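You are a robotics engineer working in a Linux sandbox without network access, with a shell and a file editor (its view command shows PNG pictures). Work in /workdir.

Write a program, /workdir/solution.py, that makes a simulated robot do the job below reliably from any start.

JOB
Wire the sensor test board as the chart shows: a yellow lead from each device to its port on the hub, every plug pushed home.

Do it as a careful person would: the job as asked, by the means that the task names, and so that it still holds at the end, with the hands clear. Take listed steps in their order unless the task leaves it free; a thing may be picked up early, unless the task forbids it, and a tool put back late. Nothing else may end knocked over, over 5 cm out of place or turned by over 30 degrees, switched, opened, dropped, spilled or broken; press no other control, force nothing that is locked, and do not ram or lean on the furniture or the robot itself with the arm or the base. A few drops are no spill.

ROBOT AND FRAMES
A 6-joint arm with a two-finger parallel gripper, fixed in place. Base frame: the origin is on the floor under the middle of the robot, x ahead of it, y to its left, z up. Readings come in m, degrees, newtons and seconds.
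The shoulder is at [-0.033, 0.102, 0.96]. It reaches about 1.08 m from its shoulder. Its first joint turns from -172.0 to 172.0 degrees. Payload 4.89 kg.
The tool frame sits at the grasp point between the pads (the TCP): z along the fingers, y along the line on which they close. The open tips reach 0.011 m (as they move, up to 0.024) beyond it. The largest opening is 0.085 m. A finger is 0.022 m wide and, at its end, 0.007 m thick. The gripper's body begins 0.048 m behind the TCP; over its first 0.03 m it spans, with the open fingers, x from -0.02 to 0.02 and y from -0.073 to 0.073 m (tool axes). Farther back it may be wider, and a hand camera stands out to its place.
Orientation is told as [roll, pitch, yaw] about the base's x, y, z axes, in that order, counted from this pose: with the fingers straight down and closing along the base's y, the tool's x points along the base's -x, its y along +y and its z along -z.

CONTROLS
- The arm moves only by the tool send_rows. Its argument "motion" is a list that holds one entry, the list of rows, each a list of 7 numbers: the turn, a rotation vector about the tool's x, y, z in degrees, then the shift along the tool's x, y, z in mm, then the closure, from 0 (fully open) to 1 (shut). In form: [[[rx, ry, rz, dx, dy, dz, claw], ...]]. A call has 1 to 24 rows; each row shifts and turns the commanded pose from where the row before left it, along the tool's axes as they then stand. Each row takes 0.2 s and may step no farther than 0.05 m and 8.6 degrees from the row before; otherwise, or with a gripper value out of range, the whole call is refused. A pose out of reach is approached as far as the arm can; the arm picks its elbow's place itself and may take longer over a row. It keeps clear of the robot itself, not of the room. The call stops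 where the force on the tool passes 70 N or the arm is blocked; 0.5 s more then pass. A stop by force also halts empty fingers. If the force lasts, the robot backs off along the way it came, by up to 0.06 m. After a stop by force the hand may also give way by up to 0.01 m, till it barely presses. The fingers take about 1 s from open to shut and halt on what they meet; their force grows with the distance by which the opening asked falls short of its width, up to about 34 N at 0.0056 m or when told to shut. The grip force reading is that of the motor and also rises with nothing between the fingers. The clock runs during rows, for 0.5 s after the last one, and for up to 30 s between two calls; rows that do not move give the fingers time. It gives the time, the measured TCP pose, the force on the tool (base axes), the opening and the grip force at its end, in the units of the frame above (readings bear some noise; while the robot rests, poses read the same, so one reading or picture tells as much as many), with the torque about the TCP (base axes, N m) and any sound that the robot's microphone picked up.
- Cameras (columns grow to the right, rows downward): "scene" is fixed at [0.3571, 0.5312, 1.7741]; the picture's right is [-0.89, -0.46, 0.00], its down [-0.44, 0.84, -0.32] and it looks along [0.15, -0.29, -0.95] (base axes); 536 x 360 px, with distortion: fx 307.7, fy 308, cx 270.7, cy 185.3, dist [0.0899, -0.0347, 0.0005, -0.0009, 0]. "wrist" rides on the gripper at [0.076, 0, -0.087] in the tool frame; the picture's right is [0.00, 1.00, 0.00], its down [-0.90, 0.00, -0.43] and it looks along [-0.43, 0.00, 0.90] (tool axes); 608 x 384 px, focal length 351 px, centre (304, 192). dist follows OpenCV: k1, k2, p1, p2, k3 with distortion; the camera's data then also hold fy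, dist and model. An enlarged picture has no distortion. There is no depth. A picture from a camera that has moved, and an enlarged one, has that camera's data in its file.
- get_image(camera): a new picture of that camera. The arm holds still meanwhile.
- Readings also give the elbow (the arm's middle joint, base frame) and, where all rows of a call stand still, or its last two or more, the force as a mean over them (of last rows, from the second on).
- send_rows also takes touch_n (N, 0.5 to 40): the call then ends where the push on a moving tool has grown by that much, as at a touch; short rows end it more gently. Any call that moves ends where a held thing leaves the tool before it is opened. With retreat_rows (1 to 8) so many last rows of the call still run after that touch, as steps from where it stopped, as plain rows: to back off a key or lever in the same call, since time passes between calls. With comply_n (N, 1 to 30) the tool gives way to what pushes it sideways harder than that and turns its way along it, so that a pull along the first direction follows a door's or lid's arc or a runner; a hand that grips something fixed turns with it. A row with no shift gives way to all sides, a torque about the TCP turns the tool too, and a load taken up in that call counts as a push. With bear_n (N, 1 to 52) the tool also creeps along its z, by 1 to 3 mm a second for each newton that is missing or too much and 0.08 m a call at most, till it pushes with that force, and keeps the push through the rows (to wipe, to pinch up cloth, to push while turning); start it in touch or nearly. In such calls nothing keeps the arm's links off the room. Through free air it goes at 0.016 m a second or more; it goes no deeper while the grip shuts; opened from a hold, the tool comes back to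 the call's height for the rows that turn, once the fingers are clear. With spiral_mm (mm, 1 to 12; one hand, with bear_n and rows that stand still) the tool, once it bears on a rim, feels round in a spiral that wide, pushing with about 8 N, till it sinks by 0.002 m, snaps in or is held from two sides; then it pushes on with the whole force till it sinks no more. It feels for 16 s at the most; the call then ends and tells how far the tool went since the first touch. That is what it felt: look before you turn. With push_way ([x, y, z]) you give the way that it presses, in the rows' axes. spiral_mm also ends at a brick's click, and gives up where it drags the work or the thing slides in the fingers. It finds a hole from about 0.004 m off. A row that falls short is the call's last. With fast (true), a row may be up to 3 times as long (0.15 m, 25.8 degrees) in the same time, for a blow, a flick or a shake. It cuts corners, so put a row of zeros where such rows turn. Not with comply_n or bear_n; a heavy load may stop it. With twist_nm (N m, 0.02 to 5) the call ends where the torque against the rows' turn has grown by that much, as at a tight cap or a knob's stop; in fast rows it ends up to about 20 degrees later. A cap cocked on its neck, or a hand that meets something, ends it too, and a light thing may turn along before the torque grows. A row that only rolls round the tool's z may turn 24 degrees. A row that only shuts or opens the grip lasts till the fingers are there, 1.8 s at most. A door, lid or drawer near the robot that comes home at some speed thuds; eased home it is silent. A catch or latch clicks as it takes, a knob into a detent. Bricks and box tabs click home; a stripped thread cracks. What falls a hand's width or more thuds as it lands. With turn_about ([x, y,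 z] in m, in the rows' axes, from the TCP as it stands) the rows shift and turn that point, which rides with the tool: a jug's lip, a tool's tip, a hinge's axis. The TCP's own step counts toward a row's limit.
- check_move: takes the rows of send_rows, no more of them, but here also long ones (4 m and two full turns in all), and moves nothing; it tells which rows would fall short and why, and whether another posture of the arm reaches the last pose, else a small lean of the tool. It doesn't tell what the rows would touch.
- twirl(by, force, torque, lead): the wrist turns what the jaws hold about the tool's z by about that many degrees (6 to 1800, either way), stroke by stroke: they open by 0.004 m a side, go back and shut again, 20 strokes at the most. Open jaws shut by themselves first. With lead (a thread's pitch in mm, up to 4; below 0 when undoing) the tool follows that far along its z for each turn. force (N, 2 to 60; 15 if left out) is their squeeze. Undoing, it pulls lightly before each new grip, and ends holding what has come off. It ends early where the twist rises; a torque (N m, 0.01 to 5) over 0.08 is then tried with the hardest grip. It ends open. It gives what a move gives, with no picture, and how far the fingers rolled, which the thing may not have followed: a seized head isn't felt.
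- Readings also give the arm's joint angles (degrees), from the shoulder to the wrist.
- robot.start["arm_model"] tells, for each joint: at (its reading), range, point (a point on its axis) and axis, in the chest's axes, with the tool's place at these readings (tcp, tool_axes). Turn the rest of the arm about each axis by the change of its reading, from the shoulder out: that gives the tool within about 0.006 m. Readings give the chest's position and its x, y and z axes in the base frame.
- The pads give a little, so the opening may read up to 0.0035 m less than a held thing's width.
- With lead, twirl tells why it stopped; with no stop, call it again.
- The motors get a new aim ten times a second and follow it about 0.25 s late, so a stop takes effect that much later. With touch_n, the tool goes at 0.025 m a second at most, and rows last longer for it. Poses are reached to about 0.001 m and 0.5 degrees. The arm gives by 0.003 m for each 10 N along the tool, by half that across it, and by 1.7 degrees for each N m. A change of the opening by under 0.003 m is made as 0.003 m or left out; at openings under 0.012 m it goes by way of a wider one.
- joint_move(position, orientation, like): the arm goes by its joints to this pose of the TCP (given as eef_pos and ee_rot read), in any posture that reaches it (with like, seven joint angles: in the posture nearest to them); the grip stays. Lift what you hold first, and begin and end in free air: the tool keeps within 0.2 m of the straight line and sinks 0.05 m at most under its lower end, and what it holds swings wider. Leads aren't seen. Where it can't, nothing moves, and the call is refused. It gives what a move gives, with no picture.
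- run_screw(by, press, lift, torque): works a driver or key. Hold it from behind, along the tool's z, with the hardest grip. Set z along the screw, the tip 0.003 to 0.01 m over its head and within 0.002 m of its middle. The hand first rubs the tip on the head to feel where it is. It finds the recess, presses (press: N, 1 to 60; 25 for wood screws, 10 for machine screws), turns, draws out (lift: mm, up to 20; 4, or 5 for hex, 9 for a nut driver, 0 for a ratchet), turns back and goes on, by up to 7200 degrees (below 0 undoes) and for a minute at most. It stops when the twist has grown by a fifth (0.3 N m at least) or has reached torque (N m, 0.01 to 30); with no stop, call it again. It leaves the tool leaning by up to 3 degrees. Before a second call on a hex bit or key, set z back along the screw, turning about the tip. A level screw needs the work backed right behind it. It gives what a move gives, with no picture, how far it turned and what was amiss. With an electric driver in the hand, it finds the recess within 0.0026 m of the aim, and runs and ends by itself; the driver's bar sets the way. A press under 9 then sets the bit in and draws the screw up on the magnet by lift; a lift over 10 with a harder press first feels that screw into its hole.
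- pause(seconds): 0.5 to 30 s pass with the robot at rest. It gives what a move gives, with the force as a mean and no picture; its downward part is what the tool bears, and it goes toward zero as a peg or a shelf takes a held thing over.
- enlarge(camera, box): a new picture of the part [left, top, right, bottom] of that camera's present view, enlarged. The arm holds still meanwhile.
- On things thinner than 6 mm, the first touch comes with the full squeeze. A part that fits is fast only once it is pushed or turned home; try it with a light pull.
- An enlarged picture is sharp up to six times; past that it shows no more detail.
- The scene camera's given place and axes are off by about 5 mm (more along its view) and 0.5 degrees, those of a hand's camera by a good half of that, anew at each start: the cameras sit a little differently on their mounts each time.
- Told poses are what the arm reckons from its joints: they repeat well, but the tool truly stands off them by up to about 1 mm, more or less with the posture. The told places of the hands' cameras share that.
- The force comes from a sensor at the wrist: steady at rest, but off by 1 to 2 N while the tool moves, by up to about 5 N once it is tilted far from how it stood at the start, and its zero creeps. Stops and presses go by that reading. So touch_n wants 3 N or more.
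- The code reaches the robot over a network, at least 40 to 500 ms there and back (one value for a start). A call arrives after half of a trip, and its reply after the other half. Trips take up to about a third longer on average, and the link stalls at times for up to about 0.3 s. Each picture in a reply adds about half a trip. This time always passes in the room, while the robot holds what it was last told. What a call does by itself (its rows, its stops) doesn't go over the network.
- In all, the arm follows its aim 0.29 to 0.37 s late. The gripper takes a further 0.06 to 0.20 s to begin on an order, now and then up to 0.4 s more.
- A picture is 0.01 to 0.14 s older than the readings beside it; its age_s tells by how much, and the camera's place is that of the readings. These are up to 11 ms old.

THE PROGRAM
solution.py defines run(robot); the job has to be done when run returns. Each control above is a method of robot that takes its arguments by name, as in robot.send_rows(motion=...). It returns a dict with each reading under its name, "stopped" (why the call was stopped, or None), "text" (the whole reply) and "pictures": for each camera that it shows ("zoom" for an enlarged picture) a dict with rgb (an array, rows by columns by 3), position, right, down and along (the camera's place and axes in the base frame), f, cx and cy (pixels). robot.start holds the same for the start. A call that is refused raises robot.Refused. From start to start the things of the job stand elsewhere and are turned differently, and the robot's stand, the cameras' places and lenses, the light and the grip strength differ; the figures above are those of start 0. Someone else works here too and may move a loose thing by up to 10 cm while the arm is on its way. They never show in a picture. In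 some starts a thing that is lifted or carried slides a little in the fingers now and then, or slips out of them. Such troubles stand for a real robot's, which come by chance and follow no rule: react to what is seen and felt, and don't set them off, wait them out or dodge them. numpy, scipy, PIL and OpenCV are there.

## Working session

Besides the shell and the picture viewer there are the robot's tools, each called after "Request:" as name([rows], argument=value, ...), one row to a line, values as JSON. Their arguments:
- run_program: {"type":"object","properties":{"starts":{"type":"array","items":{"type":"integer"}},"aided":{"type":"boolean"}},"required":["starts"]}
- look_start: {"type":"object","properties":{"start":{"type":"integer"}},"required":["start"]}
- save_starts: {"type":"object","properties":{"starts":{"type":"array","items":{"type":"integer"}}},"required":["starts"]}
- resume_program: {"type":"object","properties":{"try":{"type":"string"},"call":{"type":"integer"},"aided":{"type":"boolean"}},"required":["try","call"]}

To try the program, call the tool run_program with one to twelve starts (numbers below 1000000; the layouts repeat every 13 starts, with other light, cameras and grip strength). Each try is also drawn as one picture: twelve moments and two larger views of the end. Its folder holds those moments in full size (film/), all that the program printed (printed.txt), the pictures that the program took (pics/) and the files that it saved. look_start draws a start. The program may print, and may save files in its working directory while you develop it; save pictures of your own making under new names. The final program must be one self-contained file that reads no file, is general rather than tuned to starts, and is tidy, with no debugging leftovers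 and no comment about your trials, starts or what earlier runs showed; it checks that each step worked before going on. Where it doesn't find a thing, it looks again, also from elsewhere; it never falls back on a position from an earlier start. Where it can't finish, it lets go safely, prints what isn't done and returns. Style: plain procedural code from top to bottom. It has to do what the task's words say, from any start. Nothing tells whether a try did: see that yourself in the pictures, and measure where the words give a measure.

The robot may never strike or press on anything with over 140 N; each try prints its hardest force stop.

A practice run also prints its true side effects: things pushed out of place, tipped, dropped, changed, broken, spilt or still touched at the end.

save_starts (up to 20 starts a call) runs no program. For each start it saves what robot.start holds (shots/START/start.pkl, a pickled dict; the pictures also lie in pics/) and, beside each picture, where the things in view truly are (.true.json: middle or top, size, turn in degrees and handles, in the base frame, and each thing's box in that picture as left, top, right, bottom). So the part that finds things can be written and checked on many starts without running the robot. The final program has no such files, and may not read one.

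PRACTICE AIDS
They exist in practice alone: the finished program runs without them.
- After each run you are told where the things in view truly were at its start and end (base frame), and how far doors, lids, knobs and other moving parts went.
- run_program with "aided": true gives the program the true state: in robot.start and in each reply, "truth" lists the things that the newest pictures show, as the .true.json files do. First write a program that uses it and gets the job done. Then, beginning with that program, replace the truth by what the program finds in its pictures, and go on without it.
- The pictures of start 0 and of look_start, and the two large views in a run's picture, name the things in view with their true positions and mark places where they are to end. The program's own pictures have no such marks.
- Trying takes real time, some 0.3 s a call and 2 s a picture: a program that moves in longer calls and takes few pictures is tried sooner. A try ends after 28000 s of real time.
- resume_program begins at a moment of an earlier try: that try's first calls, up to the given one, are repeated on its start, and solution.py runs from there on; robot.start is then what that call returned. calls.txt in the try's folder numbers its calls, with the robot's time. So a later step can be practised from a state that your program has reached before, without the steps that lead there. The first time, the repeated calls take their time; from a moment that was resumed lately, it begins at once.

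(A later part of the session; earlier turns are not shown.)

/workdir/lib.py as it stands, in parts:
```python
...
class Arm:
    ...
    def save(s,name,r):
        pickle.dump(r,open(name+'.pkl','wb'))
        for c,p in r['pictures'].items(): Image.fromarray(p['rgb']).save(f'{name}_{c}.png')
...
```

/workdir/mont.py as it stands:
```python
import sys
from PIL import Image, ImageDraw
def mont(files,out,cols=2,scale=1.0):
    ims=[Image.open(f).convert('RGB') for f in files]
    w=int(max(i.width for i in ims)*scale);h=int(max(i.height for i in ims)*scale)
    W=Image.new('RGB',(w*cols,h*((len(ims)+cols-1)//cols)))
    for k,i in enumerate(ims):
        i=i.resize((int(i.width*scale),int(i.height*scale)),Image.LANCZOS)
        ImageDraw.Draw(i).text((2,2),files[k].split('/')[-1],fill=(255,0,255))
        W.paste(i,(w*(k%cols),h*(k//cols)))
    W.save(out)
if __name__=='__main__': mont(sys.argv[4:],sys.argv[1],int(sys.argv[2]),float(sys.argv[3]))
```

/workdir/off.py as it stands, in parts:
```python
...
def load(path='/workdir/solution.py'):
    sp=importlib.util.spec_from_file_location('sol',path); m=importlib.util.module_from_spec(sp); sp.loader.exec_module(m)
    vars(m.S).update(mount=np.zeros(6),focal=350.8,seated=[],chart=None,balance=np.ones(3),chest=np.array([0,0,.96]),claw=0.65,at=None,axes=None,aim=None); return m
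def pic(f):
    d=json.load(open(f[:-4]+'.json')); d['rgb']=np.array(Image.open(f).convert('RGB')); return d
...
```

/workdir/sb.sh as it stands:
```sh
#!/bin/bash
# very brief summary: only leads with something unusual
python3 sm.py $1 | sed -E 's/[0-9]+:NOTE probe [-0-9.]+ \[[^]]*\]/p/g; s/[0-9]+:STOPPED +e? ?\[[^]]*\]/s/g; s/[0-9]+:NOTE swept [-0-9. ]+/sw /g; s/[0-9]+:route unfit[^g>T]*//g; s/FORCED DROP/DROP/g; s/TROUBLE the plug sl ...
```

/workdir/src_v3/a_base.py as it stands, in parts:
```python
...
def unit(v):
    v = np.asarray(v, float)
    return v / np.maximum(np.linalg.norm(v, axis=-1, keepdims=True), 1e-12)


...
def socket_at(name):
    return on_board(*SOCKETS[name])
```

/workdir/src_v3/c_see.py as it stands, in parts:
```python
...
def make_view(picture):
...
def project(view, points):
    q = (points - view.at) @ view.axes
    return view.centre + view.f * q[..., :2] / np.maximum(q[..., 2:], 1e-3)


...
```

```bash
cd /workdir; ./sb.sh 033 330
```

```text
033_start301
 35 BELT: g35(-7,24 h-80 d0) 70:HEARD thud 72:NOTE DROP 1 [-0.05  0.26  0.33] 72:SLIP 82:STOPPED out of reach [0.3, -0.1, -0.5] 
 82 BELT: g90(-8,31 h-137 d0) PD g45(-8,22 h-100 d0) >1 g35(-2,31 h54 d5) >BELT 
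 417 NEST B: g45(0,24 h-86 d0) >5 480:NOTE DROP 2 [-0.01  0.05  0.11] 480:SLIP 
 1067 NEST A: g45(8,23 h-77 d0) >NEST A >3 g40(1,20 h67 d13) >NEST A p p p 1225:STOPPED out of reach [0.4, 0.7, -0.4] 
 1225 AIR: 1227:STOPPED out of reach [0.2, 0.4, 0.1] g90(15,22 h-88 d0) PD g40(8,21 h-70 d0) >AIR >6 g45(-1,25 h88 d0) >AIR 
 1436 SEATED 14 grip 31.4
033_start302
 43 BELT: g35(1,27 h-76 d0) >1 g35(-2,32 h90 d0) >BELT 
 190 GATE: g35(-3,-25 h92 d0) >8 242:NOTE DROP 2 [-0.02 -0.05  0.11] 242:SLIP 
 818 CLAMP: g35(12,-28 h87 d0) >CLAMP >2 NS c 944:SHOULDER  0.0574 >2 s sw g45(0,-24 h-81 d0) >CLAMP 
 1239 AIR: g105(23,24 h-76 d0) PD g35(8,25 h-71 d0) >AIR >6 1384:NOTE DROP 3 [-0.02  0.02  0.12] 1384:SLIP 
 1619 SEATED 14 grip 30.8
033_start303
 36 BELT: g35(-7,28 h-62 d0) >1 80:HEARD thud 82:NOTE DROP 2 [0.02 0.05 0.11] 82:SLIP 
 93 BELT: g25(-6,30 h143 d9) >1 g35(8,29 h-10 d0) >BELT p p p 
 424 NEST B: g35(0,25 h-80 d0) 480:HEARD thud 482:HEARD thud, thud 482:NOTE DROP 1 [-0.11  0.26  0.33] 482:SLIP 
 1007 NEST A: g90(9,28 h-109 d0) PD g35(-7,22 h-109 d0) >NEST A >3 NS c 1147:SHOULDER snap 0.057 g40(5,22 h76 d18) >NEST A 
 1214 AIR: 1365:TROUBLE no loose lead was found 
 1376 AIR: 1531:TROUBLE no loose lead was found 
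 1542 AIR: 1712:TROUBLE no loose lead was found 
 1723 AIR: 1871:TROUBLE no loose lead was found 
 1882 AIR: 2030:TROUBLE no loose lead was found 
 2041 AIR: 2209:TROUBLE no loose lead was found 
 2220 AIR: 2372:TROUBLE no loose lead was found 
 2382 AIR: 2536:TROUBLE no loose lead was found 
 2547 AIR: 2712:TROUBLE no loose lead was found 
 2723 AIR: 2869:TROUBLE no loose lead was found 
 2880 AIR: 3030:TROUBLE no loose lead was found 
 3041 AIR: 3189:TROUBLE no loose lead was found 
 3200 AIR: 3355:TROUBLE no loose lead was found 
 3366 AIR: 3516:TROUBLE no loose lead was found 
 3527 AIR: 3677:TROUBLE no loose lead was found 
 3688 AIR: 3852:TROUBLE no loose lead was found 
 3862 AIR: 4009:TROUBLE no loose lead was found 
 4020 AIR: 4170:TROUBLE no loose lead was found 
 4181 AIR: 4344:TROUBLE no loose lead was found 
 4355 AIR: 4505:TROUBLE no loose lead was found 
 4516 SEATED 12 grip 38.4
033_start304
 36 BELT: g40(-7,25 h-99 d0) >1 g35(-10,30 h134 d0) >BELT 
 290 NEST B: g45(-1,27 h-94 d0) >5 g45(-5,32 h79 d0) >NEST B 401:STOPPED out of reach [1.2, 0.8, -0.9] 
 401 READY: g30(13,-23 h85 d0) 430:HEARD thud 432:NOTE DROP 1 [ 0.08 -0.28  0.33] 432:SLIP 
 443 READY: g-35(7,-28 h-14 d10) 492:T:no longer where it was seen 
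 885 NEST A: g45(8,22 h-86 d0) >NEST A >3 NS c 988:SHOULDER snap 0.0538 g30(1,22 h97 d26) >NEST A 
 1053 AIR: g35(23,22 h-58 d0) >AIR >6 1141:NOTE DROP 3 [-0.06  0.07  0.11] 1141:SLIP 
 1359 SEATED 14 grip 24.9
033_start305
 34 BELT: g35(9,29 h-78 d0) >1 g45(7,30 h61 d0) >BELT 
 160 GATE: g35(-4,-26 h84 d0) >8 202:NOTE DROP 2 [-0.03 -0.05  0.11] 202:SLIP 
 411 NEST B: g35(-6,24 h-106 d0) >5 g35(-5,26 h120 d0) >NEST B 532:NOTE DROP 3 [0.05 0.12 0.11] 532:SLIP 
 637 READY: g30(5,-23 h98 d0) >READY >7 g35(1,-28 h-70 d0) >READY p p p 
 953 NEST A: g105(1,28 h-103 d0) PD g30(-7,26 h-84 d0) >NEST A >3 g45(2,20 h63 d4) >NEST A p p p 
 1346 SEATED 14 grip 35.9
033_start306
 37 BELT: g45(-9,28 h-97 d0) >1 215:T:free plug was not found 
 227 BELT: >1 s 293:NOTE hooked [0.021 0.067 0.055] [0.2, -0.8, 0.1] [0.12, 0.04 302:NOTE ducked [-0.18 -0.98  0.  ] g40(-7,20 h94 d8) >BELT 
 824 CLAMP: g30(12,-22 h89 d0) >CLAMP >2 g30(-1,-23 h-79 d16) >CLAMP NS c 992:SHOULDER snap 0.0528 
 1003 NEST A: g90(1,29 h-116 d0) PD g30(-7,22 h-91 d0) 1093:HEARD thud, thud, thud 1095:HEARD thud, thud 1095:NOTE DROP 1 [-0.1   0.18  0.41] 1095:SLIP 1105:STOPPED out of reach [0.6, 1.8, -0.4] 
 1105 NEST A: g90(18,28 h-110 d0) PD g40(8,21 h-87 d0) >NEST A p p p >3 g40(3,20 h55 d12) >NEST A 
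 1380 AIR: 1534:TROUBLE no loose lead was found 
 1545 AIR: 1697:TROUBLE no loose lead was found 
 1708 AIR: 1868:TROUBLE no loose lead was found 
 1880 AIR: 2029:TROUBLE no loose lead was found 
 2040 AIR: 2191:TROUBLE no loose lead was found 
 2203 AIR: 2360:TROUBLE no loose lead was found 
 2372 AIR: 2524:TROUBLE no loose lead was found 
 2535 AIR: 2686:TROUBLE no loose lead was found 
 2698 AIR: 2850:TROUBLE no loose lead was found 
 2862 AIR: 3013:TROUBLE no loose lead was found 
 3024 AIR: 3172:TROUBLE no loose lead was found 
 3183 AIR: 3332:TROUBLE no loose lead was found 
 3344 AIR: 3501:TROUBLE no loose lead was found 
 3512 AIR: 3661:TROUBLE no loose lead was found 
 3673 AIR: 3820:TROUBLE no loose lead was found 
 3831 AIR: 3989:TROUBLE no loose lead was found 
 4000 AIR: 4150:TROUBLE no loose lead was found 
 4161 AIR: 4309:TROUBLE no loose lead was found 
 4320 AIR: 4479:TROUBLE no loose lead was found 
 4490 AIR: 4639:TROUBLE no loose lead was found 
 4650 SEATED 12 grip 21.7
```

```bash
cd /workdir && awk -F'[][]' '$2<330' runs/033_start306/log.txt | cut -c1-190; python3 mont.py v/m.png 2 1.2 runs/033_start306/s0[23]*.png; ls runs/033_start306/s0[23]*
```

```text
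[30] chart 0.81 [0.788 0.295 0.861] -4 [0.14 0.1  0.09 0.1  0.07 0.12 0.1  0.04]
[30] board [0.506 0.309 0.778] 0 {'BELT': 1, 'CLAMP': 2, 'NEST A': 3, 'NEST B': 5, 'AIR': 6, 'READY': 7, 'GATE': 8}
[37] side -1 [(12, -22, 0.91), (9, -28, 0.91), (5, -28, 0.91), (16, -22, 0.91), (-8, -23, 0.91), (-4, -24, 0.91)]
[37] ===== BELT
[46] drift [ 2.4  0.2 -1.2]
[46] side 1.0 [(10, 22, 0.91), (13, 22, 0.91), (5, 27, 0.9), (-9, 29, 0.9), (-5, 28, 0.9), (1, 29, 0.9), (18, 28, 0.89), (21, 26, 0.89)]
[46] landing [-0.005  0.315 -0.031]
[55] found [(-9, 29, -3, -98, 0, 0.94), (-5, 28, -3, -97, 0, 0.94)]
[55] grip slant 45 [77. 45. -7.] [-0.087  0.285 -0.031] [-0.13 -0.99 -0.  ]
[59] recheck (0.92, array([ 0.3, -0.1,  0. ]))
[61] recheck (0.9, array([ 0.1, -0.3,  0. ]))
[64] closed 0.014 22.0 [-2.0, 1.6, 2.6]
[80] insert 1 0.33 [100. -45.   0.]
[82] hold [ 0.3  0.  -2. ] [-0.92  0.52  0.54]
[84] hole 0.97 [-0.2  1.8  0. ]
[88] touch 0.0 [-0.8  0.4  5.9] 
[91] pushed [-0.5  0.2  0.1] snap
[106] side 1.0 [(10, 22, 0.91), (14, 22, 0.9), (1, 29, 0.9), (21, 26, 0.89), (18, 28, 0.89), (6, 33, 0.74)]
[120] found [(1, 29, -3, -116, 0, 0.9), (18, 28, -3, -111, 0, 0.89), (10, 22, -3, -83, 0, 0.88), (6, 33, -3, 71, 12, 0.74), (14, 22, -3, -80, 6, 0.58)]
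[132] found [(1, 29, -3, -116, 0, 0.94), (4, 27, -2, -112, 8, 0.73), (6, 32, -2, 68, 10, 0.68)]
[140] found [(10, 22, -3, -84, 0, 0.89), (14, 22, -3, -84, 0, 0.88), (18, 28, -3, -110, 0, 0.87), (21, 26, -3, -110, 0, 0.87), (6, 32, -3, 77, 0, 0.62)]
[151] found [(1, 29, -3, -115, 0, 0.82), (5, 32, -2, 72, -6, 0.59)]
[159] found [(18, 28, -3, -111, 0, 0.9), (1, 29, -3, -116, 0, 0.9), (10, 22, -3, -83, 0, 0.89), (6, 32, -3, 71, 12, 0.74), (4, 27, -3, -110, 14, 0.66), (14, 22, -3, -80, 6, 0.64)]
[173] found [(10, 22, -3, -84, 0, 0.89), (14, 22, -3, -84, 0, 0.88), (18, 28, -3, -110, 0, 0.87), (21, 26, -3, -110, 0, 0.85)]
[182] found [(1, 29, -3, -115, 0, 0.81), (5, 32, -2, 76, -4, 0.55)]
[191] found []
[198] found []
[210] found []
[215] found []
[215] TROUBLE the lead's free plug was not found
[227] ===== BELT
[227] landing [-0.073  0.297 -0.031]
[239] regrip 0.0136 [0.0, -1.5, 0.7]
[241] HEARD pop
[241] pulled pop 
[277] insert 1 0.03 [110.   0.   0.]
[279] drift [-0.6 -2.7 -1.8]
[279] hold [-0.4  1.   0.7] [-1.    0.62 -0.03]
[281] hole 0.96 [-0.2  0.4  0. ]
[285] touch 0.0 [-0.3 -0.7  6.6] 
[288] pushed [-0.2 -0.8  1.5] snap
[293] STOPPED stopped in row 8: the force on the tool changed by as much as was aske [0.2, -0.8, 0.1]
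[293] NOTE hooked [0.021 0.067 0.055] [0.2, -0.8, 0.1] [0.12, 0.04, 0.0] [0.01 0.06 0.02]
[302] NOTE ducked [-0.18 -0.98  0.  ] 
[312] side 1.0 [(-7, 21, 0.92), (10, 22, 0.91), (13, 22, 0.91), (5, 27, 0.9), (1, 29, 0.9), (21, 26, 0.89), (18, 28, 0.89)]
[323] found [(-7, 20, -3, 94, 8, 0.89), (1, 29, -3, -115, 6, 0.88), (5, 27, -3, -112, 5, 0.88)]
runs/033_start306/s0215_lying.png
runs/033_start306/s0215_trouble.png
runs/033_start306/s0331_lying.png
runs/033_start306/s0371_done.png
```

View /workdir/v/m.png

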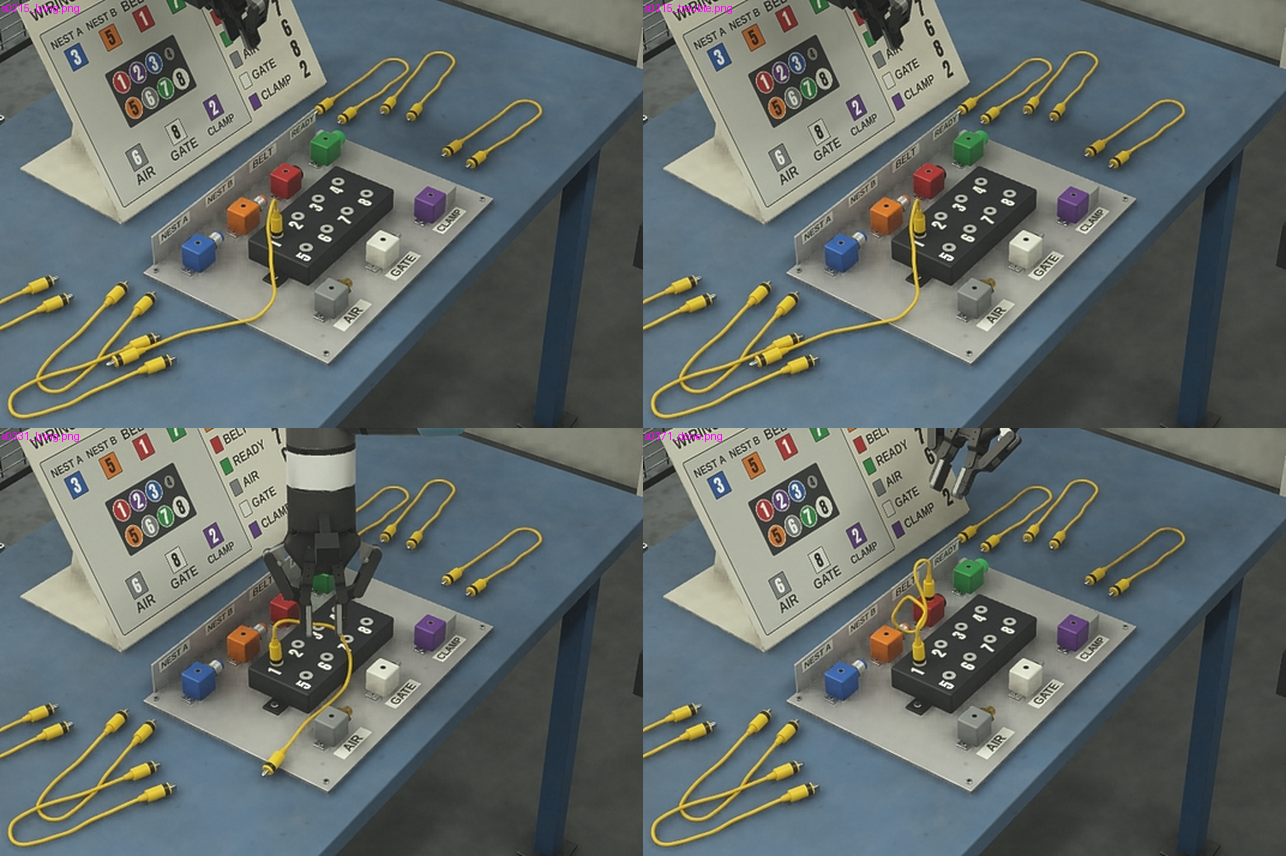

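```bash
cd /workdir && awk -F'[][]' '$2>1095 && $2<1215' runs/033_start303/log.txt | cut -c1-150; grep -h SHOULDER runs/0*/log.txt | awk '{print $3,$4}' | sort | tr '\n' ';'; echo; grep -h "pushed.*snap" runs/02[3-9]*/log.txt runs/03*/log.txt | sed -E 's/.*pushed \[ *([-0-9.]+) +([-0-9.]+) +([-0-9.]+) *\].*/\3/' | awk '{printf "%d\n",$1+10.5}' | sort -n | uniq -c | awk '{printf "%d:%d ",$2-10,$1}'; ls runs/033_start303/k1[12]*; ls runs/033_start303/film | head -30
```

```text
[1103] insert NEST A 0.26 [160. -35.   0.]
[1105] hold [ 1.2 -0.6  2. ] [-1.    0.71  0.8 ]
[1107] hole 0.86 [-0.8  0.2  0. ]
[1111] touch 0.0 [ 0.  -0.   5.5] 
[1114] pushed [ 0.2 -0.8  0.5] snap
[1120] regrip 0.014 [0.5, -1.5, -0.6]
[1122] HEARD pop
[1122] pulled pop 
[1122] insert 3 0.71 [130.   0.   0.]
[1126] hold [-0.1 -1.   0.7] [-0.78  0.56 -0.03]
[1128] hole 0.96 [-0.4  0.2  0. ]
[1132] touch 0.0 [-0.9 -0.   3.8] 
[1135] pushed [-0.5  0.1  2.2] NOSNAP
[1139] NOTE caught [-9.5  5.3]
[1144] regrip 0.0075 [1.2, 1.5, -0.8]
[1147] SHOULDER snap 0.057
[1161] drift [-1.  -1.5  4.2]
[1161] side 1.0 [(5, 22, 0.85)]
[1172] found [(5, 22, -3, 76, 19, 0.87)]
[1179] found [(5, 22, -3, 76, 18, 0.93)]
[1179] grip slant 40 [-99.  32.   6.] [ 0.053  0.217 -0.032] [ 0.22  0.92 -0.31]
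[1183] recheck (0.92, array([ 0.2, -0.1,  0. ]))
[1185] recheck (0.91, array([-0.3, -0. ,  0. ]))
[1188] closed 0.014 38.4 [-0.5, 1.3, -1.0]
[1190] insert NEST A 0.2 [-90. -40.   0.]
[1194] hold [ 0.9 -0.6 -2. ] [-1.03  0.65  0.68]
[1196] hole 0.86 [ 0. -1.  0.]
[1200] touch 0.0 [-0.9  0.2  5.4] 
[1203] pushed [-0.6  0.5  0.6] snap
[1214] ===== AIR
0.0336 ;0.0373 ;0.0376 ;0.0391 ;0.0565 ;0.0568 ;0.0572 ;0.0573 ;0.0573 ;0.0573 ;0.0573 ;0.0574 ;0.0575 ;0.0577 ;0.0578 ;0.0579 ;0.0585 ;snap 0.0528;snap 0.0538;snap 0.0538;snap 0.054;snap 0.054;snap 0.0542;snap 0.0542;snap 0.0543;snap 0.0546;snap 0.0552;snap 0.0555;snap 0.056;snap 0.0565;snap 0.057;snap 0.0571;snap 0.0574;snap 0.0586;
-5:1 -4:4 -3:11 -2:31 -1:75 0:190 1:199 2:23 3:5 runs/033_start303/k1105_hold.pkl
runs/033_start303/k1107_hole.pkl
runs/033_start303/k1126_hold.pkl
runs/033_start303/k1128_hole.pkl
runs/033_start303/k1194_hold.pkl
runs/033_start303/k1196_hole.pkl
00_0s.png
01_82s.png
02_233s.png
03_454s.png
04_781s.png
05_1074s.png
06_1654s.png
07_2274s.png
08_2800s.png
09_3279s.png
10_4038s.png
11_4516s.png
```

```bash
cd /workdir && cat > t18.py <<'E'
import off,pickle,numpy as np,glob,cv2,sys
from PIL import Image
from mont import mont
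m=off.load()
run=sys.argv[1]; names=[int(a) if a.isdigit() else a for a in sys.argv[2].split(',')]
vars(m.S).update(pickle.load(open(f'runs/{run}/Send.pkl','rb')))
t0=float(sys.argv[3]); fs=[]
js=sorted(glob.glob(f'runs/{run}/pics/*.json'))
print(len(js),js[-1])
import json
best=[]
for j in js:
    d=json.load(open(j))
    if 'zoom' not in j: continue
    if int(j.split('/')[-1].split('_')[0])<t0: continue
    at=np.array(d['position']); P=m.socket_at(names[0])+0.01*m.UP
    q=np.array([d['right'],d['down'],d['along']])@(P-at)
    if q[2]<0.05 or at[2]>1.5: continue
    u=np.array([d['cx'],d['cy']])+d['f']*q[:2]/q[2]
    if not(60<u[0]<548 and 60<u[1]<300): continue
    s=m.unit(P-at); best.append((d['f']/q[2]*np.hypot(*s[:2]),j))
best.sort(reverse=True)
for sc,j in best[:int(sys.argv[4]) if len(sys.argv)>4 else 4]:
    v=m.make_view(off.pic(j[:-5]+'.png')); o='v/'+j.split('/')[-1][:-5]+'.png'
    u=m.project(v,m.socket_at(names[0])+0.01*m.UP); w=v.f*0.06/np.linalg.norm(v.at-m.socket_at(names[0]))
    Image.fromarray(v.rgb.astype(np.uint8)).crop((int(u[0]-w),int(u[1]-w*.7),int(u[0]+w),int(u[1]+w*.7))).resize((500,350),Image.LANCZOS).save(o); fs.append(o)
mont(fs,'v/m.png',3,1)
E
ls runs/033_start303/pics | sed -n '1p;200p;400p'; awk '$2>1146 && $2<1149' runs/033_start303/calls.txt | head -2; python3 t18.py 033_start303 3 0 1 | head -1
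```

```text
000_scene.json
1152_zoom.png
1357_zoom.png
532 1146.8 s send_rows
533 1147.8 s send_rows
785 runs/033_start303/pics/998_zoom.json
```

```bash
cd /workdir && python3 t18.py 033_start303 3 535 6
```

```text
785 runs/033_start303/pics/998_zoom.json
```

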